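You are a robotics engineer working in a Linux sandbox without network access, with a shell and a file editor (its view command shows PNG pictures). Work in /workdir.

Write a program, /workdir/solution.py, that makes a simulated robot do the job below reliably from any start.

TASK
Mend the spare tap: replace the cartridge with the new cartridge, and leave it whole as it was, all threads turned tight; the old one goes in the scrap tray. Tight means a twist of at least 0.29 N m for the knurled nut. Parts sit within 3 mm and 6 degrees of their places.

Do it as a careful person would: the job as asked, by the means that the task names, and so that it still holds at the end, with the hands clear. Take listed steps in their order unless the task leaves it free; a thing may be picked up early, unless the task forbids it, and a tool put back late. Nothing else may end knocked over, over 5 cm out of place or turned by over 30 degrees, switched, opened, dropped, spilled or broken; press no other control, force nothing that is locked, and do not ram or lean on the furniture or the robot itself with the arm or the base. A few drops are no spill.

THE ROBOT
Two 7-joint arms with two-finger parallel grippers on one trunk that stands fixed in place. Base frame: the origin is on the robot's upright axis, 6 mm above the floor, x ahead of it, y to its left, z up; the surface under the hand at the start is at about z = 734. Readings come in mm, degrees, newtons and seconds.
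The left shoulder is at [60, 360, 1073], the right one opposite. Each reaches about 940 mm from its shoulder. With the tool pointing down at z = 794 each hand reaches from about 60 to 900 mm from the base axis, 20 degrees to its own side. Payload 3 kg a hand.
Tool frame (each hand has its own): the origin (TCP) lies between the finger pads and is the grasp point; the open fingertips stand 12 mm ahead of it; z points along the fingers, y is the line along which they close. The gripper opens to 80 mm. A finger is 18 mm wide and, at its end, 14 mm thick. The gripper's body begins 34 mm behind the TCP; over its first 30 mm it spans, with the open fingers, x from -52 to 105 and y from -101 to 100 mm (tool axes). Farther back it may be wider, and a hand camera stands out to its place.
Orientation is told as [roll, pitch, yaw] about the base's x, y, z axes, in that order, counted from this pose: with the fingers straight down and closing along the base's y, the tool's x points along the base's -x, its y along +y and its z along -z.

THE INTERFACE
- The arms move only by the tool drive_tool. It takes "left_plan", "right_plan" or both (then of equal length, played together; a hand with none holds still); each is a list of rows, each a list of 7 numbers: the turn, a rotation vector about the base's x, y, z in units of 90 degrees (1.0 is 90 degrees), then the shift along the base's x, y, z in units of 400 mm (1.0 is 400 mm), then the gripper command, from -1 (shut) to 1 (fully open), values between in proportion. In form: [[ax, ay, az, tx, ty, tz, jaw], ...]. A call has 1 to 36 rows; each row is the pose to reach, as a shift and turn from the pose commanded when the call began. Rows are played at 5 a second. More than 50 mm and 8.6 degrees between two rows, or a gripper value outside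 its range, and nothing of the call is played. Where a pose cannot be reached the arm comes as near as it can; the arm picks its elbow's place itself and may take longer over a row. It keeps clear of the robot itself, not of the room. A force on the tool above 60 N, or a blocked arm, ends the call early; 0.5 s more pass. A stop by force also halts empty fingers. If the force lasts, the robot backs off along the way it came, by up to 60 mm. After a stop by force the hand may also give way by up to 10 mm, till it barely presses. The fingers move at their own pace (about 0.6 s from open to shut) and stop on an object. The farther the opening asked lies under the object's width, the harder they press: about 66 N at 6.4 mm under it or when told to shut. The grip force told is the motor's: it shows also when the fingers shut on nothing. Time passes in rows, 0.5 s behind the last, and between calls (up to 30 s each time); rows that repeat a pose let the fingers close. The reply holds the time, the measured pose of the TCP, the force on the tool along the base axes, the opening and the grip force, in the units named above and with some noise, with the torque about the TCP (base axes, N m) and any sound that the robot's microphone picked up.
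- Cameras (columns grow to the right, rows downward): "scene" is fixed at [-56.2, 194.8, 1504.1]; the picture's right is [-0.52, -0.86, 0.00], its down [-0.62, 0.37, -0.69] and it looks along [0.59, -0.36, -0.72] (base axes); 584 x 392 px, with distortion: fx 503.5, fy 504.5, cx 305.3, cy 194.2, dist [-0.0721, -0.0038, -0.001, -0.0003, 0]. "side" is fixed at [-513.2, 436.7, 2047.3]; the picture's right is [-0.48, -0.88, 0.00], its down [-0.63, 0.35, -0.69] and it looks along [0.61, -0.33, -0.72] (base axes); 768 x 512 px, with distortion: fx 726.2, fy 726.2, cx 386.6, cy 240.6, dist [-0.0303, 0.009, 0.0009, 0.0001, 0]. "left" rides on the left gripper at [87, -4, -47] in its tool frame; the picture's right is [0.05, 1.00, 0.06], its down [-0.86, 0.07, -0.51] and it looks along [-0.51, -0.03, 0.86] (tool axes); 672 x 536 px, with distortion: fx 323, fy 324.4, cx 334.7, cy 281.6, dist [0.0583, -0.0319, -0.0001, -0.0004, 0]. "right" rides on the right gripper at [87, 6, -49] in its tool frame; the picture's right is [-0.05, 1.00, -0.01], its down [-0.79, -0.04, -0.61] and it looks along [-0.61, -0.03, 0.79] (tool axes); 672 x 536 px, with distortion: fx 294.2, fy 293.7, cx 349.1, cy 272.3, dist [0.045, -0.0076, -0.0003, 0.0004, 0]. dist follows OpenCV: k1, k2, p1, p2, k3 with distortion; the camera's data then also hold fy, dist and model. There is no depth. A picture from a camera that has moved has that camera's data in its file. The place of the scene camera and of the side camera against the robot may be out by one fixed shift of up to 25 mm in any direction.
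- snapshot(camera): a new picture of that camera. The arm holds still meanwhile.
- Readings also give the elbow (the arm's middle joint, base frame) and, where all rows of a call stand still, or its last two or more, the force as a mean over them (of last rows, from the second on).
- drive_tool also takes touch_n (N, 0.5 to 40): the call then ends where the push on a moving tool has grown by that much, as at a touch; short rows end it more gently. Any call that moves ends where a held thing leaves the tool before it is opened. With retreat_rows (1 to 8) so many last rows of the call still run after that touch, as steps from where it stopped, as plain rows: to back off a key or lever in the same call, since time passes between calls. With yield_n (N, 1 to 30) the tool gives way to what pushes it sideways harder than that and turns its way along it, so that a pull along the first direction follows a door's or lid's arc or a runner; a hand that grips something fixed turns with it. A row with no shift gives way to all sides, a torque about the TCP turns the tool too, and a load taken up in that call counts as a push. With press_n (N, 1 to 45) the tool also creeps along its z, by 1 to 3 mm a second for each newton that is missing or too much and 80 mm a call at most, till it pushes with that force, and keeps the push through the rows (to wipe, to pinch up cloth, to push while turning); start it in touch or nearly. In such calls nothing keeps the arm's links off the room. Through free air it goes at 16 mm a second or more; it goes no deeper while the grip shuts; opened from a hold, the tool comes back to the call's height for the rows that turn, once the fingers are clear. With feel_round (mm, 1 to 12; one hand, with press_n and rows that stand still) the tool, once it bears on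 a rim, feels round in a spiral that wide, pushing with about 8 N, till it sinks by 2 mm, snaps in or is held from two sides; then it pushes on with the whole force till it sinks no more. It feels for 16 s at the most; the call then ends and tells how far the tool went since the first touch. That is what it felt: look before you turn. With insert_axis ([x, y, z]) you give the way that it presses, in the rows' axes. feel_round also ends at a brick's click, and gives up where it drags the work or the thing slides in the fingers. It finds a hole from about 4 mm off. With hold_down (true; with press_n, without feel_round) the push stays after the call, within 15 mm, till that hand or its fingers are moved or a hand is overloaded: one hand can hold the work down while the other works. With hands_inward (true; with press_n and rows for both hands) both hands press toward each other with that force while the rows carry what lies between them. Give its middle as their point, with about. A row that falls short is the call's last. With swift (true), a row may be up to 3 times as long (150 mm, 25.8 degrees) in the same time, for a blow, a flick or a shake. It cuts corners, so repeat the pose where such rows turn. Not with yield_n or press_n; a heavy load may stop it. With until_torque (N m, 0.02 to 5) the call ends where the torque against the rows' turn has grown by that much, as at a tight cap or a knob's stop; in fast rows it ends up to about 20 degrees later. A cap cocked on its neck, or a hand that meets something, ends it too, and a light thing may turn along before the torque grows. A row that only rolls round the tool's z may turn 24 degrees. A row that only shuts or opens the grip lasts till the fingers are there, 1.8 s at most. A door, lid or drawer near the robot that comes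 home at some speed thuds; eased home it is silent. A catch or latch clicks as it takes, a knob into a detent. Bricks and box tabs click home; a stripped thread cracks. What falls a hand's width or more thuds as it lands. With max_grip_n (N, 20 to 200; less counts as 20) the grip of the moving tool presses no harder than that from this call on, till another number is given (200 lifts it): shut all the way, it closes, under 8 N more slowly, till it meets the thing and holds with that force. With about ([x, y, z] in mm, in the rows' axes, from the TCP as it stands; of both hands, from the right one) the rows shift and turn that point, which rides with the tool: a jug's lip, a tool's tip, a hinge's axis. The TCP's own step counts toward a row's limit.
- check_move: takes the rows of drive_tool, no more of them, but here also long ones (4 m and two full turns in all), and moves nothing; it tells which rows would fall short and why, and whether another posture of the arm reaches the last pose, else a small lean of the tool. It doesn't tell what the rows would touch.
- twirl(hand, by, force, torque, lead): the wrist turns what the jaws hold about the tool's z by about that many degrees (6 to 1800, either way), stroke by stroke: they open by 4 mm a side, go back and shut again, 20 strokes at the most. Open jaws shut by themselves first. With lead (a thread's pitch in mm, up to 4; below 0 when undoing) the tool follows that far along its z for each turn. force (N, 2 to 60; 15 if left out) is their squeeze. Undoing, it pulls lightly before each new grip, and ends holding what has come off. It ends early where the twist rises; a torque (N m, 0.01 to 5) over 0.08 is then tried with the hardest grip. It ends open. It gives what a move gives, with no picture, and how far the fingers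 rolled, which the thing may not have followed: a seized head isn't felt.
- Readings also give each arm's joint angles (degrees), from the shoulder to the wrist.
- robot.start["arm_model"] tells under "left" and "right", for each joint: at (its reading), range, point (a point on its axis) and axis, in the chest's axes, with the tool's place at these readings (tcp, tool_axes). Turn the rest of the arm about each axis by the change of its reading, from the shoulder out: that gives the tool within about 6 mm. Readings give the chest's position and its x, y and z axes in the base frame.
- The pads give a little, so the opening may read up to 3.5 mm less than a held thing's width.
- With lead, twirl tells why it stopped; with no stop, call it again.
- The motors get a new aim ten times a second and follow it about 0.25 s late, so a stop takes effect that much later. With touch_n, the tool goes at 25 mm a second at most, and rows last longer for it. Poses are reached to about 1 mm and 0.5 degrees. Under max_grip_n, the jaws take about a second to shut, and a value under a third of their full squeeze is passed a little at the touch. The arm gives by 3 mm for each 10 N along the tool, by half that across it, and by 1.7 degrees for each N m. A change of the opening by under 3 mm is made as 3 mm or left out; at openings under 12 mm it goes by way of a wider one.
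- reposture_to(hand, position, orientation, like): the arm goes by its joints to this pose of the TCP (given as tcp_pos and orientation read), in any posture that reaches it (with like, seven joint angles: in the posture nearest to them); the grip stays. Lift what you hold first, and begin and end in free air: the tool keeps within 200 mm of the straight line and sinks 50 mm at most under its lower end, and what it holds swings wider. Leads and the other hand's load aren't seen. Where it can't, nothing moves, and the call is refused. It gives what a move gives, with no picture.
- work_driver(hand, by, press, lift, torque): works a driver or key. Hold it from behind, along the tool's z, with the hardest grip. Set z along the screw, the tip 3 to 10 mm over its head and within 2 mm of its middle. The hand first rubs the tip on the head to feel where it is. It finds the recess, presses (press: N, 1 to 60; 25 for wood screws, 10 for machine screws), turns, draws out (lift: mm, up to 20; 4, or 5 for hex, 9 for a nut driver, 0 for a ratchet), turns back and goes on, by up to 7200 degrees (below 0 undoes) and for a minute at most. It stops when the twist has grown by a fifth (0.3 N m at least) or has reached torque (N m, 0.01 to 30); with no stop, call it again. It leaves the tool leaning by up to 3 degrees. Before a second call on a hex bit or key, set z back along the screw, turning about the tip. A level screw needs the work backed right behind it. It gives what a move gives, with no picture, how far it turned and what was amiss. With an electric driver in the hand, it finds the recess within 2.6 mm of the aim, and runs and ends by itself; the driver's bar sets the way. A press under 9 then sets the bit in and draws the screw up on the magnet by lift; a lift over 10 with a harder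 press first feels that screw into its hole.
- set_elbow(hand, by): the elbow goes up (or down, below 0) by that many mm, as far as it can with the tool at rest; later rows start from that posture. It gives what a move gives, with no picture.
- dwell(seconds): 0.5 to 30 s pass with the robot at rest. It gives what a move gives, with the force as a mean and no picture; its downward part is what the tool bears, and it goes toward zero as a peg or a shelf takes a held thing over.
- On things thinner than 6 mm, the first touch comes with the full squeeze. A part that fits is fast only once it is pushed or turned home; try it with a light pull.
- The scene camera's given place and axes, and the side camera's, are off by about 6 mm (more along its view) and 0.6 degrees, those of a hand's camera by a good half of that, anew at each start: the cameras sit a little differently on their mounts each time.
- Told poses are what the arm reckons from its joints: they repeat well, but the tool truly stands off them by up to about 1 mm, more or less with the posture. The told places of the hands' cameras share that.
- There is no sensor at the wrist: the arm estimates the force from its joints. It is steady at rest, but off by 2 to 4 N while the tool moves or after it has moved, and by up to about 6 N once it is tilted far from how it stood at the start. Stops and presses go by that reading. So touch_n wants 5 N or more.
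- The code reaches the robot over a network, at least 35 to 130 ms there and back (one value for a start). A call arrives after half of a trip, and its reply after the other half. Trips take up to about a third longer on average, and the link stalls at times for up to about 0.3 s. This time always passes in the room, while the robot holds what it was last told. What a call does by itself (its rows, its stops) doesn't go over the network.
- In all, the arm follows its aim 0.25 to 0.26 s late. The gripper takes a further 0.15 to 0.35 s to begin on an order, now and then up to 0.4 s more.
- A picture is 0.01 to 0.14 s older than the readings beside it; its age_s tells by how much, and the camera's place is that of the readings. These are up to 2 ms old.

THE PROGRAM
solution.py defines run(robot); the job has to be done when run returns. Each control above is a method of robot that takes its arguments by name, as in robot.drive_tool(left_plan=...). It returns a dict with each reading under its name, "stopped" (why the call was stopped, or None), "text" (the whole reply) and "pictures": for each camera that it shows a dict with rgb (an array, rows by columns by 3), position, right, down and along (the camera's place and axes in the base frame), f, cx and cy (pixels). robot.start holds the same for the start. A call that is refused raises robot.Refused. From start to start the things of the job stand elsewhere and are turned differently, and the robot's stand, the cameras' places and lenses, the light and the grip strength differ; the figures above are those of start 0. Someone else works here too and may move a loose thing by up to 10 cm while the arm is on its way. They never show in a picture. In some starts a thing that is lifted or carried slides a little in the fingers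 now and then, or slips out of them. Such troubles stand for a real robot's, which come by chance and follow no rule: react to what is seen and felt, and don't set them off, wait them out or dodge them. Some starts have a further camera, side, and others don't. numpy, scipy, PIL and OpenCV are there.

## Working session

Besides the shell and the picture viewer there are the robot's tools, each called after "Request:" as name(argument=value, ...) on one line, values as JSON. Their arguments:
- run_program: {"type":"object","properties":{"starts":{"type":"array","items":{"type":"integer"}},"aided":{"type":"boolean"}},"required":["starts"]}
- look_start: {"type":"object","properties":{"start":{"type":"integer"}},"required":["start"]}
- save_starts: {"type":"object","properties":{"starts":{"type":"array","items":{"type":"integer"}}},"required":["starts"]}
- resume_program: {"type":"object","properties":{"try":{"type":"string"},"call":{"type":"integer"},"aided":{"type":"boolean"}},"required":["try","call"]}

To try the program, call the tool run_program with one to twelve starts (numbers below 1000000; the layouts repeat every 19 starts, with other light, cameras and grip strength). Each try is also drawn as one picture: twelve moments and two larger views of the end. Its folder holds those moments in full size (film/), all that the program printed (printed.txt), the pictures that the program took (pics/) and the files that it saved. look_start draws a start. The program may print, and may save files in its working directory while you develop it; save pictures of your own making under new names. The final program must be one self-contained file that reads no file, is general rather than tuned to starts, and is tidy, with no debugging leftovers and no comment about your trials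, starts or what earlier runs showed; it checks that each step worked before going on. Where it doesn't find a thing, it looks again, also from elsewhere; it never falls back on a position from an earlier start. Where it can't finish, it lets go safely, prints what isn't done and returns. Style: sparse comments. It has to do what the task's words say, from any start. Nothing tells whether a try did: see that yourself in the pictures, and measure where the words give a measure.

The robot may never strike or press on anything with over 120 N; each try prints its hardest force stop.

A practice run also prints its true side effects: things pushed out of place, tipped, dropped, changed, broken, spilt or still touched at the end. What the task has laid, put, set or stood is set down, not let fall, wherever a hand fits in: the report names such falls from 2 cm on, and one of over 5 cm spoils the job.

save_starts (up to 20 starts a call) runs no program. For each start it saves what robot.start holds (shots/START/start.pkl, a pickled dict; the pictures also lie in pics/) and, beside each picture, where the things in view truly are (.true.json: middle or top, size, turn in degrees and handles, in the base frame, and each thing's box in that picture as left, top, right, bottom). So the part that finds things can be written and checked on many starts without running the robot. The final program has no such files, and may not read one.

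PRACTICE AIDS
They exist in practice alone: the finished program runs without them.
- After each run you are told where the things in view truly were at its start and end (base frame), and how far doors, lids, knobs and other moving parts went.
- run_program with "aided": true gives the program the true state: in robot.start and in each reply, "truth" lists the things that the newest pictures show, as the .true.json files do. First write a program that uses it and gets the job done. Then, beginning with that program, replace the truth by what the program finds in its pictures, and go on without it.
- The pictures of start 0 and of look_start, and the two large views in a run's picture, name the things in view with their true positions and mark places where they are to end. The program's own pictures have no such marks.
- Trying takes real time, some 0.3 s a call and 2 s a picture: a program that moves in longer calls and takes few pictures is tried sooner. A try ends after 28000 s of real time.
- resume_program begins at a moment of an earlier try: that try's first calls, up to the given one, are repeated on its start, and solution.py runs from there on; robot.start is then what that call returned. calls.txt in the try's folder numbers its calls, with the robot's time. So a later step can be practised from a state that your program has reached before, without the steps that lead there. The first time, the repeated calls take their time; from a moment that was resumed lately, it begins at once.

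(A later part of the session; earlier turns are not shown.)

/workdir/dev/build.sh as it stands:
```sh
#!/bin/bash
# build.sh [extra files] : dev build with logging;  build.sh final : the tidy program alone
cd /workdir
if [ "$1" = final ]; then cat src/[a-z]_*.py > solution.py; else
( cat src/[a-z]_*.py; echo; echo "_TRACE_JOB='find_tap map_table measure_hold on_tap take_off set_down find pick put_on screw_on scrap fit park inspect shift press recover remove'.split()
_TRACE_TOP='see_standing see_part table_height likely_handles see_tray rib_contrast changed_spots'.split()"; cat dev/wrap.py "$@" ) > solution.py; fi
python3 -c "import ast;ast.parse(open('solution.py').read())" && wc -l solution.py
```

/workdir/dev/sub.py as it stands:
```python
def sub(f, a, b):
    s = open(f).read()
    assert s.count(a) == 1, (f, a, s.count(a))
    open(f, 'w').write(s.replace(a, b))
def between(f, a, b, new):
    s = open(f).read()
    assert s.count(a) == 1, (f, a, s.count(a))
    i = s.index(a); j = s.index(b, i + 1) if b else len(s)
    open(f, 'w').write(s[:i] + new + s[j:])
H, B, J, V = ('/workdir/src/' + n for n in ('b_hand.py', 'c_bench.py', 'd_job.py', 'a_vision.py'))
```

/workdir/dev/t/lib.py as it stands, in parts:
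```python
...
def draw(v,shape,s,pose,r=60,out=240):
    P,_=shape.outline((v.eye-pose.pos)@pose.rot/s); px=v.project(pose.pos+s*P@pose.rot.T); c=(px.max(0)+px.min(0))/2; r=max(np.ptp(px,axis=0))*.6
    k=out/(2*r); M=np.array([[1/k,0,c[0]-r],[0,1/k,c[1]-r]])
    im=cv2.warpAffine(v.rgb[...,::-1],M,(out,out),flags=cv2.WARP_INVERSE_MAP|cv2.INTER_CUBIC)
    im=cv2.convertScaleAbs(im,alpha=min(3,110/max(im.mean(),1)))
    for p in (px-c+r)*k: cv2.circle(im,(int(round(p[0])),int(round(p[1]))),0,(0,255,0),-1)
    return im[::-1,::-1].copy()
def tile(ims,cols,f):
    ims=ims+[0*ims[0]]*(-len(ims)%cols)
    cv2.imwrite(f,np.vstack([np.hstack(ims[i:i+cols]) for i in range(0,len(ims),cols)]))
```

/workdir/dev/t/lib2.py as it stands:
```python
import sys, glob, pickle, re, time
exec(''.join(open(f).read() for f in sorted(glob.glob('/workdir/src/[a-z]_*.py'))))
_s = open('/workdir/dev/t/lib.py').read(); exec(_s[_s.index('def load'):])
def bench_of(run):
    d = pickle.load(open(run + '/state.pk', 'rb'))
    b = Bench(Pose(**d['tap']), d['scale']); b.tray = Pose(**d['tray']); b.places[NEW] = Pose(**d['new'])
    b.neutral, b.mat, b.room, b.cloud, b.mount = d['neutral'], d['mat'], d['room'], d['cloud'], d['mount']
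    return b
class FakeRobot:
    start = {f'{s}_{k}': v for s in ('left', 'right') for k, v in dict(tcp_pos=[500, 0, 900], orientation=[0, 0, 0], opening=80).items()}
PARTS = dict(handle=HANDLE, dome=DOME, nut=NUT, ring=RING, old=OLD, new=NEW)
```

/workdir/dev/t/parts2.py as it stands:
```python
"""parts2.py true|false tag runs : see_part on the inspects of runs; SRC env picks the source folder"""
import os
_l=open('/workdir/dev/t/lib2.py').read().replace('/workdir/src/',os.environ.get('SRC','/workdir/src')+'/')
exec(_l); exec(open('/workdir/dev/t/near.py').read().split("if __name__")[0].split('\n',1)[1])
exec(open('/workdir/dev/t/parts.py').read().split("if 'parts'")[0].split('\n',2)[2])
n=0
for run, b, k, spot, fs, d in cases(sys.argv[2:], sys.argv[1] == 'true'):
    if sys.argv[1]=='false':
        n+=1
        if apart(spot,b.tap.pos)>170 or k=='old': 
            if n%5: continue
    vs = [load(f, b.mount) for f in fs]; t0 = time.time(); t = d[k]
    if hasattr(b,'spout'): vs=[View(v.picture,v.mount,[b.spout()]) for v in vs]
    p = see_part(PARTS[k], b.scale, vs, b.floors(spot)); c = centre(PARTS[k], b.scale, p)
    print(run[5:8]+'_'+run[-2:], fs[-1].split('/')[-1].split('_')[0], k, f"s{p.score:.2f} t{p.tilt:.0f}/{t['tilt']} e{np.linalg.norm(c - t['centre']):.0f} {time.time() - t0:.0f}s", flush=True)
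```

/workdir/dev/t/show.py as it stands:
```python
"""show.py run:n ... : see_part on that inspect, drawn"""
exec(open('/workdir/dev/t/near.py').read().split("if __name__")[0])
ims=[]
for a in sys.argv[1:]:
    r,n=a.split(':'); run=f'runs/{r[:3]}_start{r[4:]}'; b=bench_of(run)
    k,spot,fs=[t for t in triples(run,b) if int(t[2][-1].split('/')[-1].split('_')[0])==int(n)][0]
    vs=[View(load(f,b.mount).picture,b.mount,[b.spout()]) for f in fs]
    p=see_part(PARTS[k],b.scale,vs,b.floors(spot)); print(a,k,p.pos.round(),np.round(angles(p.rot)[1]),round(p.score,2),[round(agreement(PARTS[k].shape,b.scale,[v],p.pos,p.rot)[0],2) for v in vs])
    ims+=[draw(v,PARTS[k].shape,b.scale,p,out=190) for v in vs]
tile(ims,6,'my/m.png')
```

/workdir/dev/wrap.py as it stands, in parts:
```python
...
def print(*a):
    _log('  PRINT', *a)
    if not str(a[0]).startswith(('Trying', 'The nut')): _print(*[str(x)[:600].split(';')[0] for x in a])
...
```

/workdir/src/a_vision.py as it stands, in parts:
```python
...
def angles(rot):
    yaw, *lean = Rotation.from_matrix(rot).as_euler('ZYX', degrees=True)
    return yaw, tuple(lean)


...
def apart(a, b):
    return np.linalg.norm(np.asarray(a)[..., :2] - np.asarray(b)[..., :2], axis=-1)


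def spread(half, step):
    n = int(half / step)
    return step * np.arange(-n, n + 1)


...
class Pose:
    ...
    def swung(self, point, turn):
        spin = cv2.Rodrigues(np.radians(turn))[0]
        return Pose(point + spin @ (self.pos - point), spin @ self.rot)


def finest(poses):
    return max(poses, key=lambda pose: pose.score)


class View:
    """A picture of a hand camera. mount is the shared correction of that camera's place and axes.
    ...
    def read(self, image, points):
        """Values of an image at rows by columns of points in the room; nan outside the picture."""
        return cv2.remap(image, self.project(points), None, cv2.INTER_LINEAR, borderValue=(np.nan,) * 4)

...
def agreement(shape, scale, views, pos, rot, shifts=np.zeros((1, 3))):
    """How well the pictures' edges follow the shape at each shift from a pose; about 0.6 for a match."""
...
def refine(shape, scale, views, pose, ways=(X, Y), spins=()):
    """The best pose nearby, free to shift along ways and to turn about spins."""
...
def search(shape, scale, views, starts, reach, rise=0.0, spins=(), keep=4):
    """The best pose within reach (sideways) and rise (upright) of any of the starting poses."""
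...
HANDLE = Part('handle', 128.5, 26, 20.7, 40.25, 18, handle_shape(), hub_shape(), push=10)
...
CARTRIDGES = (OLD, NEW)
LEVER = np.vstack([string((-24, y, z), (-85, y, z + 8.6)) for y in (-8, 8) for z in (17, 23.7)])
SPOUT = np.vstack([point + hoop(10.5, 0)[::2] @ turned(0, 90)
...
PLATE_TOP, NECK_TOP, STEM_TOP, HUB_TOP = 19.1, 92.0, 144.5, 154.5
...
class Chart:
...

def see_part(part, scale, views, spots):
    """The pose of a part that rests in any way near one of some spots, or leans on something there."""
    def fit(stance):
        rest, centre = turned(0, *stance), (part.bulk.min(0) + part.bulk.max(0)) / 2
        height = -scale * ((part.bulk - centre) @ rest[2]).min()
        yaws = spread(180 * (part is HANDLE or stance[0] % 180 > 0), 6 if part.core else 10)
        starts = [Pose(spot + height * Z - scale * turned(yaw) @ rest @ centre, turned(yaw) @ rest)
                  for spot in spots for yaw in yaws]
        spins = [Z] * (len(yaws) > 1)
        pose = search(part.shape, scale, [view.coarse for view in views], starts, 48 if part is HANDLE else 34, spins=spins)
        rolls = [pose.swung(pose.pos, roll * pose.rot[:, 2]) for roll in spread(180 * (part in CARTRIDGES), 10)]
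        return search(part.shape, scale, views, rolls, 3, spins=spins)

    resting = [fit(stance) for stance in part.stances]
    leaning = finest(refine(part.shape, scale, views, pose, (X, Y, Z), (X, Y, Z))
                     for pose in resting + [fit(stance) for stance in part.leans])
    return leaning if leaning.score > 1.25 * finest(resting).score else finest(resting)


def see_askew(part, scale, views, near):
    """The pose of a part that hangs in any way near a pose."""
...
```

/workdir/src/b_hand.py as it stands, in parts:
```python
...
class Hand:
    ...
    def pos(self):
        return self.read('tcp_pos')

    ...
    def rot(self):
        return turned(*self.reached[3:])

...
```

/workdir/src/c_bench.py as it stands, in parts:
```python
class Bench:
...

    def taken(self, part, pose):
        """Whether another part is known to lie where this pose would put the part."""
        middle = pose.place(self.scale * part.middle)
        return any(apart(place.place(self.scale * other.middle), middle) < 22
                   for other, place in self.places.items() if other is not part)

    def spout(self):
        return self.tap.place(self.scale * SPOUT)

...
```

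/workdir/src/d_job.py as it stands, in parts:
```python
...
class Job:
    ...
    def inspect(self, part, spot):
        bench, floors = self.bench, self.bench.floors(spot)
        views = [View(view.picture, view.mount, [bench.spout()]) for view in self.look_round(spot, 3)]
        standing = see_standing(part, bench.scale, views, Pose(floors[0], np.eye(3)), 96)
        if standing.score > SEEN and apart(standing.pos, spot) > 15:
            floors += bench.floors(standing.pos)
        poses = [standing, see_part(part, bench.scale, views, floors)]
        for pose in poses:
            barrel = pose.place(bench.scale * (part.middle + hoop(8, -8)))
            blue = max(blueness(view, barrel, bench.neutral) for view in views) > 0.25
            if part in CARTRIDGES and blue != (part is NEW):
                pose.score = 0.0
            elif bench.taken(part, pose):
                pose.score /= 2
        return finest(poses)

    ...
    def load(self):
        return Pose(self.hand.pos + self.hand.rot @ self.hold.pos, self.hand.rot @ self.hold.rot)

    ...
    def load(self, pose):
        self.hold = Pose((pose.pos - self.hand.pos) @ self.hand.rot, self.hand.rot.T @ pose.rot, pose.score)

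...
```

View /workdir/my/m.png

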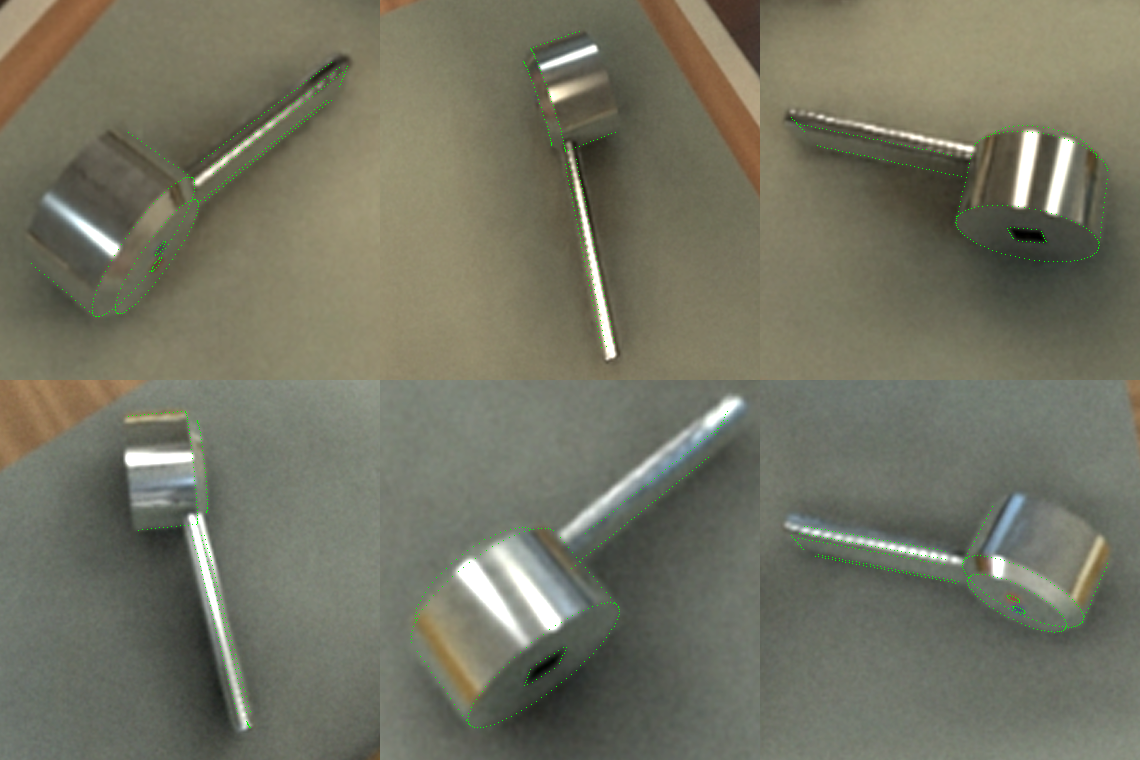

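```bash
cd /workdir && cat > /tmp/e7.py <<'EOF'
exec(open('/workdir/dev/sub.py').read())
sub(V, '''        rolls = [pose.swung(pose.pos, roll * pose.rot[:, 2]) for roll in spread(180 * (part in CARTRIDGES), 10)]
''', '''        axis = Z if abs(pose.rot[2, 2]) > 0.7 else pose.rot[:, 2]
        rolls = [pose.swung(pose.pos, roll * axis) for roll in spread(180 * bool(part.core), 5)]
''')
EOF
python3 /tmp/e7.py; python3 dev/t/show.py 028_52:347 028_62:434 028_57:102 && echo "_PARTS,_RATE,_SEED,_TIP=(HANDLE,DOME,NUT,RING,OLD,NEW),0.33,1,2" > /tmp/cfg.py && dev/build.sh /tmp/cfg.py dev/drops.py
```

```text
028_52:347 handle [434. 140. 734.] [0. 0.] 0.37 [np.float64(0.42), np.float64(0.27), np.float64(0.41)]
028_62:434 handle [505. 149. 761.] [  4. 180.] 0.35 [np.float64(0.3), np.float64(0.34), np.float64(0.4)]
028_57:102 handle [363.  14. 755.] [-21. -90.] 0.28 [np.float64(0.47), np.float64(0.18), np.float64(0.23)]
1666 solution.py
```

```bash
cd /workdir && cat > /tmp/e8.py <<'EOF'
exec(open('/workdir/dev/sub.py').read())
sub(V, "def see_part(part, scale, views, spots):", "def see_part(part, scale, views, spots, possible):")
sub(V, "        return search(part.shape, scale, views, rolls, 3, spins=spins)\n",
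       "        return search(part.shape, scale, views, [roll for roll in rolls if possible(part, roll)] or [pose], 3, spins=spins)\n")
sub(V, '''    resting = [fit(stance) for stance in part.stances]
    leaning = finest(refine(part.shape, scale, views, pose, (X, Y, Z), (X, Y, Z))
                     for pose in resting + [fit(stance) for stance in part.leans])
    return leaning if leaning.score > 1.25 * finest(resting).score else finest(resting)
''', '''    resting = [fit(stance) for stance in part.stances]
    leaning = [refine(part.shape, scale, views, pose, (X, Y, Z), (X, Y, Z))
               for pose in resting + [fit(stance) for stance in part.leans]]
    for pose in resting + leaning:
        pose.score /= 1 if possible(part, pose) else 2
    return finest(leaning) if finest(leaning).score > 1.25 * finest(resting).score else finest(resting)
''')
between(B, "    def taken(", "    def spout(", '''    def possible(self, part, pose):
        """Whether a pose keeps the part out of the table, the plate and the places of the other parts."""
        middle = pose.place(self.scale * part.middle)
        points = (pose.place(self.scale * part.bulk) - self.tap.pos) @ self.tap.rot / self.scale
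        ground = PLATE_TOP * (abs(points[:, :2]) < (39, 54)).all(1)
        return (points[:, 2] > ground - 5).all() and all(apart(place.place(self.scale * other.middle), middle) > 22
                                                         for other, place in self.places.items() if other is not part)

''')
sub(J, '''        poses = [standing, see_part(part, bench.scale, views, floors)]
''', '''        standing.score /= 1 if bench.possible(part, standing) else 2
        poses = [standing, see_part(part, bench.scale, views, floors, bench.possible)]
''')
sub(J, '''                pose.score = 0.0
            elif bench.taken(part, pose):
                pose.score /= 2
''', '''                pose.score = 0.0
''')
EOF
python3 /tmp/e8.py; sed -i 's/b.floors(spot))/b.floors(spot), b.possible)/' dev/t/show.py dev/t/parts2.py; python3 dev/t/show.py 028_57:76 028_57:102 028_57:108 && dev/build.sh /tmp/cfg.py dev/drops.py
```

```text
028_57:76 handle [363.  14. 755.] [ 13. -89.] 0.29 [np.float64(0.23), np.float64(0.28), np.float64(0.4)]
028_57:102 handle [358.  12. 757.] [  0. -90.] 0.23 [np.float64(0.41), np.float64(0.13), np.float64(0.18)]
028_57:108 handle [365.  15. 757.] [  5. -90.] 0.19 [np.float64(0.14), np.float64(0.2), np.float64(0.27)]
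1669 solution.py
```

```bash
cd /workdir && cat > /tmp/t7.py <<'EOF'
exec(open('/workdir/dev/t/lib2.py').read())
run='runs/028_start57'; b=bench_of(run); p=Pose(*pickle.load(open('/tmp/h_028_57_76','rb')))
ims=[]
for ns in ((72,74,76),(98,100,102),(104,106,108)):
    vs=[View(load(f'{run}/{n:03d}_inspect.pkl',b.mount).picture,b.mount,[b.spout()]) for n in ns]
    q=refine(HANDLE.shape,b.scale,vs,p,(X,Y,Z),(X,Y,Z))
    print(q.pos.round(1),np.round(angles(q.rot)[1]),round(q.score,2),[round(float(agreement(HANDLE.shape,b.scale,[v],q.pos,q.rot)[0]),2) for v in vs], agreement(HANDLE.shape,b.scale,[v.coarse for v in vs],q.pos,q.rot))
    ims+=[draw(v,HANDLE.shape,b.scale,q,out=250) for v in vs]
tile(ims[:6],3,'my/m.png')
EOF
python3 /tmp/t7.py
```

```text
[363.3  13.6 755.2] [ 13. -89.] 0.29 [0.24, 0.28, 0.4] [0.23169447]
[363.2  13.9 755.2] [ 11. -90.] 0.3 [0.41, 0.28, 0.25] [0.23280218]
[363.4  13.7 755.4] [ 13. -91.] 0.22 [0.13, 0.27, 0.3] [0.20491678]
```

View /workdir/my/m.png

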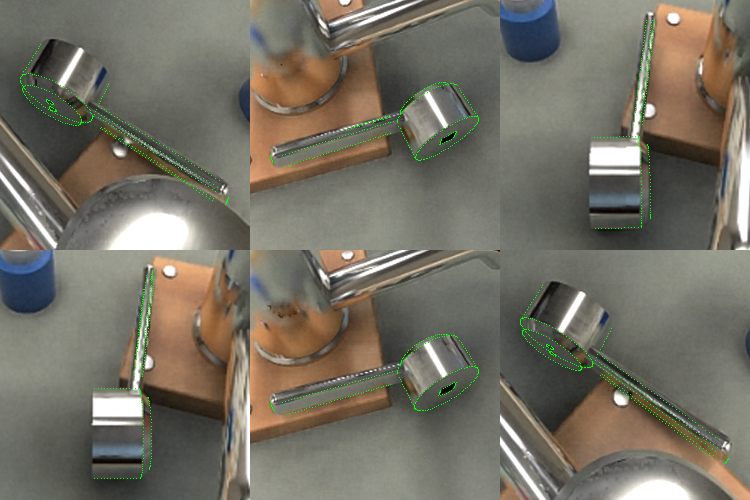

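```bash
cd /workdir && cat > /tmp/e9.py <<'EOF'
exec(open('/workdir/dev/sub.py').read())
sub(V, "(-85, y, z + 8.6)) for y in (-8, 8)", "(-85, 0.7 * y, z + 8.6)) for y in (-8, 8)")
sub(V, '''        axis = Z if abs(pose.rot[2, 2]) > 0.7 else pose.rot[:, 2]
        rolls = [pose.swung(pose.pos, roll * axis) for roll in spread(180 * bool(part.core), 5)]
        return search(part.shape, scale, views, [roll for roll in rolls if possible(part, roll)] or [pose], 3, spins=spins)
''', '''        axis = Z if abs(pose.rot[2, 2]) > 0.7 else pose.rot[:, 2]
        rolls = [pose.swung(pose.pos, roll * axis) for roll in spread(180 * bool(part.core), 5)]
        rolls = [roll for roll in rolls if possible(part, roll)] or [pose]
        return search(part.shape, scale, views, rolls, 6, spins=spins)
''')
EOF
python3 /tmp/e9.py; export OMP_NUM_THREADS=1 OPENBLAS_NUM_THREADS=1; (python3 dev/t/show.py 028_62:477 027_45:569 027_50:228 &) ; python3 dev/t/show.py 028_57:76 028_57:102 028_57:108 && dev/build.sh /tmp/cfg.py dev/drops.py
```

```text
028_62:477 handle [295. -97. 755.] [-10. -90.] 0.3 [np.float64(0.29), np.float64(0.37), np.float64(0.26)]
027_45:569 handle [407. 284. 765.] [-10.  90.] 0.36 [np.float64(0.36), np.float64(0.34), np.float64(0.36)]
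027_50:228 old [408.   5. 752.] [-85.  90.] 0.22 [np.float64(0.25), np.float64(0.25), np.float64(0.15)]
028_57:76 handle [363.  14. 755.] [ 13. -89.] 0.29 [np.float64(0.23), np.float64(0.28), np.float64(0.4)]
028_57:102 handle [363.  14. 755.] [ 15. -90.] 0.29 [np.float64(0.41), np.float64(0.24), np.float64(0.24)]
028_57:108 handle [367.  15. 755.] [ 19. -88.] 0.24 [np.float64(0.15), np.float64(0.27), np.float64(0.29)]
1670 solution.py
```

Request:
run_program(starts=[64,65,66,67,68,69,70,71], aided=true)

```text
start 64: the program ran to its end; ended at 1175 s after 628 calls; force stops 0; side effects: none; picture: runs/029_start64/film.png
truly, at the start (base frame, mm): new cartridge middle [577.0, 125.0, 782.0], turned -85.0 degrees; cover dome middle [443.0, 110.0, 847.0], turned -85.0 degrees; mixer handle middle [410.0, 107.0, 889.0], turned -85.0 degrees; scrap top [471.0, -24.0, 748.0], turned -92.0 degrees; pink soap bottle middle [630.0, -187.0, 793.0], turned -107.0 degrees; green soap bottle middle [587.0, -291.0, 793.0], turned -85.0 degrees; pink pump head middle [517.0, -242.0, 754.0], turned -69.0 degrees; scrap tray middle [471.0, -24.0, 756.0], turned -92.0 degrees; spare tap leaflet middle [718.0, 229.0, 876.0], turned -80.0 degrees; palm brush middle [426.0, -234.0, 778.0], turned -42.0 degrees; cream gift box right inner wall middle [442.0, 407.0, 745.0], turned to 0.0 degrees (shut 90.0, open 0.0); cream gift box right wall top middle [436.0, 438.0, 745.0], turned to 0.0 degrees (shut 90.0, open 0.0); cream gift box right back ear middle [512.0, 492.0, 745.0], turned to 0.0 degrees (shut 90.0, open 0.0)
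truly, at the end (base frame, mm): new cartridge middle [441.0, 110.0, 850.0], turned -84.0 degrees; cover dome middle [443.0, 110.0, 847.0], turned -109.0 degrees; mixer handle middle [410.0, 107.0, 889.0], turned -85.0 degrees; cartridge middle [470.0, -22.0, 786.0], turned -97.0 degrees; scrap top [471.0, -24.0, 748.0], turned -92.0 degrees; cream gift box front wall middle [326.0, 576.0, 745.0], turned to 0.0 degrees (shut 90.0, open 0.0); cream gift box right front ear middle [346.0, 463.0, 745.0], turned to -0.0 degrees (shut 90.0, open 0.0); cream gift box middle [410.0, 591.0, 745.0], turned -80.0 degrees; cream gift box right outer wall middle [431.0, 470.0, 745.0], turned to -0.0 degrees (shut 90.0, open 0.0); drip grid middle [464.0, -526.0, 754.0], turned -97.0 degrees; cream gift box right wall top middle [436.0, 438.0, 745.0], turned to 0.0 degrees (shut 90.0, open 0.0); cream gift box right inner wall middle [442.0, 407.0, 745.0], turned to 0.0 degrees (shut 90.0, open 0.0); cream gift box back wall middle [494.0, 605.0, 745.0], turned to -0.0 degrees (shut 90.0, open 0.0); cream gift box left outer wall middle [388.0, 711.0, 745.0], turned to -0.0 degrees (shut 90.0, open 0.0); cream gift box right back ear middle [512.0, 492.0, 745.0], turned to 0.0 degrees (shut 90.0, open 0.0)
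truly, parts that move: cream gift box right inner wall turns from 90 (shut) to 0 (open) degrees: 0 at the start, 0 to 0 on the way, 0 at the end; cream gift box right wall top turns from 90 (shut) to 0 (open) degrees: 0 at the start, 0 to 0 on the way, 0 at the end; cream gift box right back ear turns from 90 (shut) to 0 (open) degrees: 0 at the start, 0 to 0 on the way, 0 at the end; cream gift box right outer wall turns from 90 (shut) to 0 (open) degrees: -0 at the start, -0 to -0 on the way, -0 at the end; cream gift box right front ear turns from 90 (shut) to 0 (open) degrees: -0 at the start, -0 to -0 on the way, -0 at the end; cream gift box right lid wing turns from 90 (shut) to 0 (open) degrees: 0 at the start, 0 to 0 on the way, 0 at the end; cream gift box front wall turns from 90 (shut) to 0 (open) degrees: 0 at the start, 0 to 0 on the way, 0 at the end; cream gift box back wall turns from 90 (shut) to 0 (open) degrees: -0 at the start, -0 to -0 on the way, -0 at the end
The tap is mended.
calls 628 t 1175.0 cpu 218

start 65: the program ran to its end; ended at 952 s after 485 calls; force stops 0; side effects: none; picture: runs/029_start65/film.png
truly, at the start (base frame, mm): new cartridge middle [533.0, 194.0, 787.0], turned -62.0 degrees; cover dome middle [579.0, 63.0, 857.0], turned -93.0 degrees; mixer handle middle [543.0, 64.0, 901.0], turned -93.0 degrees; scrap top [600.0, -63.0, 750.0], turned -104.0 degrees; palm brush middle [490.0, -293.0, 782.0], turned -87.0 degrees; pink pump head middle [604.0, -296.0, 757.0], turned -53.0 degrees; green soap bottle middle [664.0, -343.0, 795.0], turned -112.0 degrees; scrap tray middle [600.0, -63.0, 758.0], turned -104.0 degrees; pink soap bottle middle [733.0, -253.0, 795.0], turned -136.0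 degrees; cream gift box right front ear middle [595.0, 372.0, 747.0], turned to -0.0 degrees (shut 90.0, open 0.0); cream gift box right wall top middle [681.0, 406.0, 747.0], turned to 0.0 degrees (shut 90.0, open 0.0); cream gift box right outer wall middle [658.0, 428.0, 747.0], turned to -0.0 degrees (shut 90.0, open 0.0); cream gift box front wall middle [510.0, 450.0, 747.0], turned to 0.0 degrees (shut 90.0, open 0.0); cream gift box right inner wall middle [705.0, 384.0, 747.0], turned to 0.0 degrees (shut 90.0, open 0.0); drip grid middle [514.0, -480.0, 758.0], turned -89.0 degrees
truly, at the end (base frame, mm): new cartridge middle [577.0, 63.0, 859.0], turned -94.0 degrees; cover dome middle [579.0, 63.0, 857.0], turned -93.0 degrees; mixer handle middle [543.0, 64.0, 901.0], turned -93.0 degrees; cartridge middle [601.0, -65.0, 791.0], turned 42.0 degrees; scrap top [600.0, -63.0, 750.0], turned -104.0 degrees; cream gift box left front ear middle [427.0, 529.0, 747.0], turned to -0.0 degrees (shut 90.0, open 0.0); cream gift box left inner wall middle [432.0, 639.0, 747.0], turned to 0.0 degrees (shut 90.0, open 0.0); cream gift box left wall top middle [455.0, 618.0, 747.0], turned to 0.0 degrees (shut 90.0, open 0.0); cream gift box left outer wall middle [479.0, 595.0, 747.0], turned to -0.0 degrees (shut 90.0, open 0.0); drip grid middle [514.0, -480.0, 758.0], turned -89.0 degrees
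truly, parts that move: cream gift box right front ear turns from 90 (shut) to 0 (open) degrees: -0 at the start, -0 to -0 on the way, -0 at the end; cream gift box right wall top turns from 90 (shut) to 0 (open) degrees: 0 at the start, 0 to 0 on the way, 0 at the end; cream gift box right outer wall turns from 90 (shut) to 0 (open) degrees: -0 at the start, -0 to -0 on the way, -0 at the end; cream gift box front wall turns from 90 (shut) to 0 (open) degrees: 0 at the start, 0 to 0 on the way, 0 at the end; cream gift box right inner wall turns from 90 (shut) to 0 (open) degrees: 0 at the start, 0 to 0 on the way, 0 at the end; cream gift box left front ear turns from 90 (shut) to 0 (open) degrees: -0 at the start, -0 to -0 on the way, -0 at the end; cream gift box right back ear turns from 90 (shut) to 0 (open) degrees: 0 at the start, 0 to 0 on the way, 0 at the end; cream gift box back wall turns from 90 (shut) to 0 (open) degrees: -0 at the start, -0 to -0 on the way, -0 at the end
The tap is mended.
calls 485 t 952.0 cpu 163

start 66: the program ran to its end; ended at 1154 s after 587 calls; force stops 0; side effects: none; picture: runs/029_start66/film.png
truly, at the start (base frame, mm): new cartridge middle [617.0, 56.0, 778.0], turned -154.0 degrees; cover dome middle [551.0, 84.0, 847.0], turned -89.0 degrees; mixer handle middle [516.0, 83.0, 891.0], turned -89.0 degrees; scrap top [564.0, -76.0, 741.0], turned -86.0 degrees; cream gift box right front ear middle [517.0, 412.0, 738.0], turned to -0.0 degrees (shut 90.0, open 0.0); cream gift box right inner wall middle [625.0, 435.0, 738.0], turned to 0.0 degrees (shut 90.0, open 0.0); cream gift box right wall top middle [600.0, 454.0, 738.0], turned to 0.0 degrees (shut 90.0, open 0.0); spare tap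 leaflet middle [825.0, 157.0, 870.0], turned -75.0 degrees; cream gift box right outer wall middle [574.0, 474.0, 738.0], turned to -0.0 degrees (shut 90.0, open 0.0); palm brush middle [488.0, -234.0, 770.0], turned -68.0 degrees; scrap tray middle [564.0, -76.0, 749.0], turned -86.0 degrees; cream gift box front wall middle [425.0, 482.0, 738.0], turned to 0.0 degrees (shut 90.0, open 0.0); cream gift box right back ear middle [619.0, 545.0, 738.0], turned to 0.0 degrees (shut 90.0, open 0.0); pink pump head middle [592.0, -268.0, 748.0], turned -98.0 degrees; green soap bottle middle [673.0, -324.0, 786.0], turned -97.0 degrees; pink soap bottle middle [748.0, -229.0, 786.0], turned -111.0 degrees
truly, at the end (base frame, mm): new cartridge middle [549.0, 84.0, 849.0], turned -89.0 degrees; thrust ring middle [550.0, 83.0, 853.0], turned -67.0 degrees; knurled nut middle [472.0, -69.0, 762.0], turned 101.0 degrees; cover dome middle [560.0, 379.0, 765.0], turned -70.0 degrees; mixer handle middle [522.0, 229.0, 755.0], turned -152.0 degrees; cartridge middle [563.0, -74.0, 781.0], turned -94.0 degrees; scrap top [564.0, -76.0, 741.0], turned -86.0 degrees; cream gift box left front ear middle [335.0, 553.0, 738.0], turned to -0.0 degrees (shut 90.0, open 0.0); cream gift box left outer wall middle [380.0, 624.0, 738.0], turned to -0.0 degrees (shut 90.0, open 0.0); cream gift box left wall top middle [355.0, 644.0, 738.0], turned to -0.0 degrees (shut 90.0, open 0.0); cream gift box front wall middle [425.0, 482.0, 738.0], turned to -0.0 degrees (shut 90.0, open 0.0); cream gift box left inner wall middle [330.0, 663.0, 738.0], turned to 0.0 degrees (shut 90.0, open 0.0); cream gift box middle [477.0, 549.0, 738.0], turned -38.0 degrees; drip grid middle [512.0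, -521.0, 749.0], turned -71.0 degrees; cream gift box left back ear middle [438.0, 686.0, 738.0], turned to 0.0 degrees (shut 90.0, open 0.0)
truly, parts that move: cream gift box right front ear turns from 90 (shut) to 0 (open) degrees: -0 at the start, -0 to -0 on the way, -0 at the end; cream gift box right inner wall turns from 90 (shut) to 0 (open) degrees: 0 at the start, 0 to 0 on the way, 0 at the end; cream gift box right wall top turns from 90 (shut) to 0 (open) degrees: 0 at the start, 0 to 0 on the way, 0 at the end; cream gift box right outer wall turns from 90 (shut) to 0 (open) degrees: -0 at the start, -0 to -0 on the way, -0 at the end; cream gift box front wall turns from 90 (shut) to 0 (open) degrees: 0 at the start, 0 to 0 on the way, -0 at the end; cream gift box right back ear turns from 90 (shut) to 0 (open) degrees: 0 at the start, 0 to 0 on the way, -0 at the end; cream gift box left front ear turns from 90 (shut) to 0 (open) degrees: -0 at the start, -0 to -0 on the way, -0 at the end; cream gift box back wall turns from 90 (shut) to 0 (open) degrees: -0 at the start, -0 to -0 on the way, -0 at the end
Not done: fit the nut
calls 587 t 1154.1 cpu 125

start 67: the program ran to its end; ended at 2352 s after 1048 calls; force stops 0; side effects: none; picture: runs/029_start67/film.png
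truly, at the start (base frame, mm): new cartridge middle [618.0, 300.0, 769.0], turned -148.0 degrees; cover dome middle [546.0, 83.0, 833.0], turned -91.0 degrees; mixer handle middle [514.0, 84.0, 873.0], turned -91.0 degrees; scrap top [562.0, -46.0, 736.0], turned -91.0 degrees; pink soap bottle middle [659.0, -227.0, 781.0], turned -76.0 degrees; cream gift box right lid wing middle [595.0, 450.0, 733.0], turned to 0.0 degrees (shut 90.0, open 0.0); cream gift box right back ear middle [510.0, 468.0, 733.0], turned to 0.0 degrees (shut 90.0, open 0.0); scrap tray middle [562.0, -46.0, 743.0], turned -91.0 degrees; green soap bottle middle [655.0, -316.0, 781.0], turned -91.0 degrees; cream gift box right inner wall middle [406.0, 429.0, 733.0], turned to 0.0 degrees (shut 90.0, open 0.0); cream gift box right wall top middle [417.0, 459.0, 733.0], turned to 0.0 degrees (shut 90.0, open 0.0); cream gift box right outer wall middle [428.0, 490.0, 733.0], turned to -0.0 degrees (shut 90.0, open 0.0); palm brush middle [477.0, -266.0, 767.0], turned -121.0 degrees; cream gift box lid middle [629.0, 547.0, 733.0], turned to -0.0 degrees (shut 90.0, open 0.0); cream gift box back wall middle [550.0, 576.0, 733.0], turned to -0.0 degrees (shut 90.0, open 0.0); cream gift box tuck flap middle [704.0, 520.0, 733.0], turned to -0.0 degrees (shut 90.0, open 0.0)
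truly, at the end (base frame, mm): new cartridge middle [545.0, 83.0, 835.0], turned -91.0 degrees; thrust ring middle [869.0, 401.0, 749.0], turned 180.0 degrees; knurled nut middle [453.0, 162.0, 749.0], turned 91.0 degrees; cover dome middle [651.0, 89.0, 755.0], turned -123.0 degrees; mixer handle middle [536.0, 220.0, 748.0], turned -167.0 degrees; cartridge middle [558.0, -51.0, 773.0], turned 13.0 degrees; scrap top [562.0, -49.0, 736.0], turned -90.0 degrees; cream gift box right front ear middle [351.0, 525.0, 733.0], turned to -0.0 degrees (shut 90.0, open 0.0); cream gift box right outer wall middle [428.0, 490.0, 733.0], turned to -0.0 degrees (shut 90.0, open 0.0); cream gift box front wall middle [389.0, 634.0, 733.0], turned to 0.0 degrees (shut 90.0, open 0.0); cream gift box right wall top middle [417.0, 459.0, 733.0], turned to 0.0 degrees (shut 90.0, open 0.0); cream gift box right inner wall middle [406.0, 429.0, 733.0], turned to 0.0 degrees (shut 90.0, open 0.0); drip grid middle [482.0, -507.0, 742.0], turned -72.0 degrees; cream gift box middle [469.0, 605.0, 733.0], turned -110.0 degrees
truly, parts that move: cream gift box right lid wing turns from 90 (shut) to 0 (open) degrees: 0 at the start, 0 to 0 on the way, 0 at the end; cream gift box right back ear turns from 90 (shut) to 0 (open) degrees: 0 at the start, 0 to 0 on the way, 0 at the end; cream gift box right inner wall turns from 90 (shut) to 0 (open) degrees: 0 at the start, 0 to 0 on the way, 0 at the end; cream gift box right wall top turns from 90 (shut) to 0 (open) degrees: 0 at the start, 0 to 0 on the way, 0 at the end; cream gift box right outer wall turns from 90 (shut) to 0 (open) degrees: -0 at the start, -0 to -0 on the way, -0 at the end; cream gift box lid turns from 90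 (shut) to 0 (open) degrees: -0 at the start, -0 to -0 on the way, -0 at the end; cream gift box back wall turns from 90 (shut) to 0 (open) degrees: -0 at the start, -0 to -0 on the way, -0 at the end; cream gift box tuck flap turns from 90 (shut) to 0 (open) degrees: -0 at the start, -0 to -0 on the way, -0 at the end
Not done: fit the ring
calls 1048 t 2351.8 cpu 783

start 68: the program ran to its end; ended at 585 s after 286 calls; force stops 0; side effects: none; picture: runs/029_start68/film.png
truly, at the start (base frame, mm): new cartridge middle [436.0, 76.0, 768.0], turned -134.0 degrees; cover dome middle [499.0, -34.0, 831.0], turned -86.0 degrees; mixer handle middle [467.0, -37.0, 871.0], turned -86.0 degrees; scrap top [605.0, 136.0, 735.0], turned -166.0 degrees; scrap tray middle [605.0, 136.0, 743.0], turned -166.0 degrees; palm brush middle [497.0, -382.0, 768.0], turned -64.0 degrees; cream gift box right lid wing middle [493.0, 306.0, 732.0], turned to 0.0 degrees (shut 90.0, open 0.0); pink soap bottle middle [644.0, -373.0, 780.0], turned -116.0 degrees; cream gift box tuck flap middle [622.0, 318.0, 732.0], turned to -0.0 degrees (shut 90.0, open 0.0); cream gift box lid middle [568.0, 377.0, 732.0], turned to -0.0 degrees (shut 90.0, open 0.0); pink pump head middle [580.0, -430.0, 742.0], turned -85.0 degrees; cream gift box right back ear middle [426.0, 361.0, 732.0], turned to 0.0 degrees (shut 90.0, open 0.0); spare tap leaflet middle [816.0, -2.0, 864.0], turned -82.0 degrees; green soap bottle middle [728.0, -398.0, 780.0], turned -30.0 degrees
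truly, at the end (base frame, mm): new cartridge middle [436.0, 76.0, 768.0], turned -134.0 degrees; thrust ring middle [500.0, -33.0, 838.0], turned -21.0 degrees; knurled nut middle [504.0, -27.0, 853.0], turned 85.0 degrees; cover dome middle [487.0, -146.0, 754.0], turned -150.0 degrees; mixer handle middle [634.0, -9.0, 747.0], turned 108.0 degrees; cartridge middle [498.0, -34.0, 834.0], turned -88.0 degrees; scrap top [605.0, 136.0, 735.0], turned -166.0 degrees; cream gift box right front ear middle [312.0, 485.0, 732.0], turned to -0.0 degrees (shut 90.0, open 0.0); cream gift box front wall middle [395.0, 564.0, 732.0], turned to 0.0 degrees (shut 90.0, open 0.0); cream gift box right outer wall middle [363.0, 418.0, 732.0], turned to -0.0 degrees (shut 90.0, open 0.0); cream gift box middle [453.0, 501.0, 732.0], turned -137.0 degrees; cream gift box right wall top middle [339.0, 396.0, 732.0], turned to 0.0 degrees (shut 90.0, open 0.0); cream gift box right inner wall middle [316.0, 375.0, 732.0], turned to 0.0 degrees (shut 90.0, open 0.0)
truly, parts that move: cream gift box right lid wing turns from 90 (shut) to 0 (open) degrees: 0 at the start, 0 to 0 on the way, 0 at the end; cream gift box tuck flap turns from 90 (shut) to 0 (open) degrees: -0 at the start, -0 to -0 on the way, -0 at the end; cream gift box lid turns from 90 (shut) to 0 (open) degrees: -0 at the start, -0 to -0 on the way, -0 at the end; cream gift box right back ear turns from 90 (shut) to 0 (open) degrees: 0 at the start, 0 to 0 on the way, 0 at the end; cream gift box right inner wall turns from 90 (shut) to 0 (open) degrees: 0 at the start, 0 to 0 on the way, 0 at the end; cream gift box right wall top turns from 90 (shut) to 0 (open) degrees: 0 at the start, 0 to 0 on the way,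 0 at the end; cream gift box right outer wall turns from 90 (shut) to 0 (open) degrees: -0 at the start, -0 to -0 on the way, -0 at the end; cream gift box back wall turns from 90 (shut) to 0 (open) degrees: -0 at the start, -0 to -0 on the way, -0 at the end
Not done: take off the nut
calls 286 t 585.2 cpu 56

start 69: the program ran to its end; ended at 715 s after 388 calls; force stops 0; side effects: none; picture: runs/029_start69/film.png
truly, at the start (base frame, mm): new cartridge middle [557.0, -199.0, 771.0], turned 114.0 degrees; cover dome middle [468.0, -54.0, 832.0], turned -94.0 degrees; mixer handle middle [437.0, -52.0, 871.0], turned -94.0 degrees; scrap top [368.0, 64.0, 738.0], turned -145.0 degrees; pink soap bottle middle [536.0, -374.0, 783.0], turned -115.0 degrees; green soap bottle middle [607.0, -450.0, 783.0], turned -83.0 degrees; pink pump head middle [465.0, -494.0, 745.0], turned -119.0 degrees; palm brush middle [361.0, -357.0, 769.0], turned -77.0 degrees; cream gift box right inner wall middle [591.0, 291.0, 736.0], turned to 0.0 degrees (shut 90.0, open 0.0); cream gift box right wall top middle [570.0, 315.0, 736.0], turned to 0.0 degrees (shut 90.0, open 0.0); cream gift box right front ear middle [480.0, 291.0, 736.0], turned to -0.0 degrees (shut 90.0, open 0.0); cream gift box right outer wall middle [549.0, 340.0, 736.0], turned to -0.0 degrees (shut 90.0, open 0.0); cream gift box right back ear middle [608.0, 400.0, 736.0], turned to 0.0 degrees (shut 90.0, open 0.0); soap holder middle [533.0, -658.0, 749.0], turned -76.0 degrees; spare tap leaflet middle [747.0, -56.0, 867.0], turned -94.0 degrees; soap set leaflet middle [802.0, -671.0, 867.0], turned -102.0 degrees
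truly, at the end (base frame, mm): new cartridge middle [467.0, -54.0, 834.0], turned -94.0 degrees; cover dome middle [468.0, -54.0, 832.0], turned -119.0 degrees; mixer handle middle [437.0, -52.0, 871.0], turned -94.0 degrees; cartridge middle [367.0, 63.0, 775.0], turned -95.0 degrees; scrap top [368.0, 64.0, 738.0], turned -145.0 degrees; cream gift box left inner wall middle [348.0, 574.0, 736.0], turned to 0.0 degrees (shut 90.0, open 0.0); cream gift box left wall top middle [368.0, 550.0, 736.0], turned to 0.0 degrees (shut 90.0, open 0.0); cream gift box left outer wall middle [389.0, 526.0, 736.0], turned to -0.0 degrees (shut 90.0, open 0.0); cream gift box left front ear middle [331.0, 465.0, 736.0], turned to -0.0 degrees (shut 90.0, open 0.0); drip grid middle [363.0, -635.0, 746.0], turned -78.0 degrees; palm brush middle [361.0, -357.0, 769.0], turned -77.0 degrees; pink pump head middle [465.0, -494.0, 745.0], turned -119.0 degrees; cream gift box left back ear middle [458.0, 575.0, 736.0], turned to 0.0 degrees (shut 90.0, open 0.0)
truly, parts that move: cream gift box right inner wall turns from 90 (shut) to 0 (open) degrees: 0 at the start, 0 to 0 on the way, 0 at the end; cream gift box right wall top turns from 90 (shut) to 0 (open) degrees: 0 at the start, 0 to 0 on the way, 0 at the end; cream gift box right front ear turns from 90 (shut) to 0 (open) degrees: -0 at the start, -0 to -0 on the way, -0 at the end; cream gift box right outer wall turns from 90 (shut) to 0 (open) degrees: -0 at the start, -0 to -0 on the way, -0 at the end; cream gift box right back ear turns from 90 (shut) to 0 (open) degrees: 0 at the start, 0 to 0 on the way, 0 at the end; cream gift box front wall turns from 90 (shut) to 0 (open) degrees: 0 at the start, 0 to 0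 on the way, 0 at the end; cream gift box left front ear turns from 90 (shut) to 0 (open) degrees: -0 at the start, -0 to -0 on the way, -0 at the end; cream gift box back wall turns from 90 (shut) to 0 (open) degrees: -0 at the start, -0 to -0 on the way, -0 at the end
The tap is mended.
calls 388 t 714.7 cpu 68

start 70: the program ran to its end; ended at 1223 s after 600 calls; force stops 0; side effects: mx dome on the floor; picture: runs/029_start70/film.png
truly, at the start (base frame, mm): new cartridge middle [478.0, 142.0, 770.0], turned 151.0 degrees; cover dome middle [461.0, 54.0, 831.0], turned -85.0 degrees; mixer handle middle [430.0, 51.0, 870.0], turned -85.0 degrees; scrap top [484.0, -85.0, 738.0], turned -97.0 degrees; scrap tray middle [484.0, -85.0, 746.0], turned -97.0 degrees; pink soap bottle middle [691.0, -238.0, 783.0], turned -70.0 degrees; palm brush middle [465.0, -287.0, 767.0], turned -64.0 degrees; pink pump head middle [523.0, -314.0, 745.0], turned -53.0 degrees; spare tap leaflet middle [679.0, 142.0, 867.0], turned -83.0 degrees; green soap bottle middle [667.0, -340.0, 783.0], turned -44.0 degrees; cream gift box right inner wall middle [388.0, 422.0, 735.0], turned to 0.0 degrees (shut 90.0, open 0.0)
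truly, at the end (base frame, mm): 
truly, parts that move: cream gift box right inner wall turns from 90 (shut) to 0 (open) degrees: 0 at the start, 0 to 0 on the way, 0 at the end; cream gift box right wall top turns from 90 (shut) to 0 (open) degrees: 0 at the start, 0 to 0 on the way, 0 at the end; cream gift box right outer wall turns from 90 (shut) to 0 (open) degrees: -0 at the start, -0 to -0 on the way, -0 at the end; cream gift box right back ear turns from 90 (shut) to 0 (open) degrees: 0 at the start, 0 to 0 on the way, 0 at the end; cream gift box right lid wing turns from 90 (shut) to 0 (open) degrees: 0 at the start, 0 to 0 on the way, 0 at the end; cream gift box right front ear turns from 90 (shut) to 0 (open) degrees: -0 at the start, -0 to -0 on the way, -0 at the end
Not done: take off the dome
calls 600 t 1222.8 cpu 354

start 71: the program ran to its end; ended at 680 s after 384 calls; force stops 0; side effects: none; picture: runs/029_start71/film.png
truly, at the start (base frame, mm): new cartridge middle [574.0, 56.0, 770.0], turned -49.0 degrees; cover dome middle [488.0, -25.0, 830.0], turned -96.0 degrees; mixer handle middle [457.0, -22.0, 869.0], turned -96.0 degrees; scrap top [493.0, -172.0, 738.0], turned -82.0 degrees; palm brush middle [400.0, -317.0, 771.0], turned -90.0 degrees; scrap tray middle [493.0, -172.0, 746.0], turned -82.0 degrees; pink soap bottle middle [610.0, -340.0, 783.0], turned -108.0 degrees; pink pump head middle [497.0, -374.0, 745.0], turned -124.0 degrees; green soap bottle middle [602.0, -439.0, 783.0], turned -64.0 degrees; cream gift box right inner wall middle [478.0, 290.0, 735.0], turned to 0.0 degrees (shut 90.0, open 0.0); cream gift box right wall top middle [476.0, 322.0, 735.0], turned to 0.0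 degrees (shut 90.0, open 0.0); cream gift box right outer wall middle [474.0, 354.0, 735.0], turned to -0.0 degrees (shut 90.0, open 0.0); cream gift box right back ear middle [557.0, 368.0, 735.0], turned to 0.0 degrees (shut 90.0, open 0.0)
truly, at the end (base frame, mm): new cartridge middle [486.0, -25.0, 833.0], turned -97.0 degrees; cover dome middle [488.0, -25.0, 830.0], turned -96.0 degrees; mixer handle middle [457.0, -22.0, 869.0], turned -96.0 degrees; cartridge middle [490.0, -172.0, 774.0], turned -92.0 degrees; scrap top [493.0, -172.0, 738.0], turned -82.0 degrees; drip grid middle [396.0, -575.0, 745.0], turned -103.0 degrees; cream gift box left front ear middle [375.0, 586.0, 735.0], turned to -0.0 degrees (shut 90.0, open 0.0); cream gift box front wall middle [381.0, 471.0, 735.0], turned to 0.0 degrees (shut 90.0, open 0.0); cream gift box left outer wall middle [458.0, 599.0, 735.0], turned to -0.0 degrees (shut 90.0, open 0.0); cream gift box middle [466.0, 477.0, 735.0], turned -86.0 degrees; cream gift box left wall top middle [456.0, 631.0, 735.0], turned to 0.0 degrees (shut 90.0, open 0.0); cream gift box left inner wall middle [454.0, 663.0, 735.0], turned to 0.0 degrees (shut 90.0, open 0.0)
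truly, parts that move: cream gift box right inner wall turns from 90 (shut) to 0 (open) degrees: 0 at the start, 0 to 0 on the way, 0 at the end; cream gift box right wall top turns from 90 (shut) to 0 (open) degrees: 0 at the start, 0 to 0 on the way, 0 at the end; cream gift box right outer wall turns from 90 (shut) to 0 (open) degrees: -0 at the start, -0 to -0 on the way, -0 at the end; cream gift box right back ear turns from 90 (shut) to 0 (open) degrees: 0 at the start, 0 to 0 on the way, 0 at the end; cream gift box right front ear turns from 90 (shut) to 0 (open) degrees: -0 at the start, -0 to -0 on the way, -0 at the end; cream gift box front wall turns from 90 (shut) to 0 (open) degrees: 0 at the start, 0 to 0 on the way, 0 at the end; cream gift box right lid wing turns from 90 (shut) to 0 (open) degrees: 0 at the start, 0 to 0 on the way, 0 at the end; cream gift box back wall turns from 90 (shut) to 0 (open) degrees: -0 at the start, -0 to -0 on the way, -0 at the end
The tap is mended.
calls 384 t 679.8 cpu 55
```

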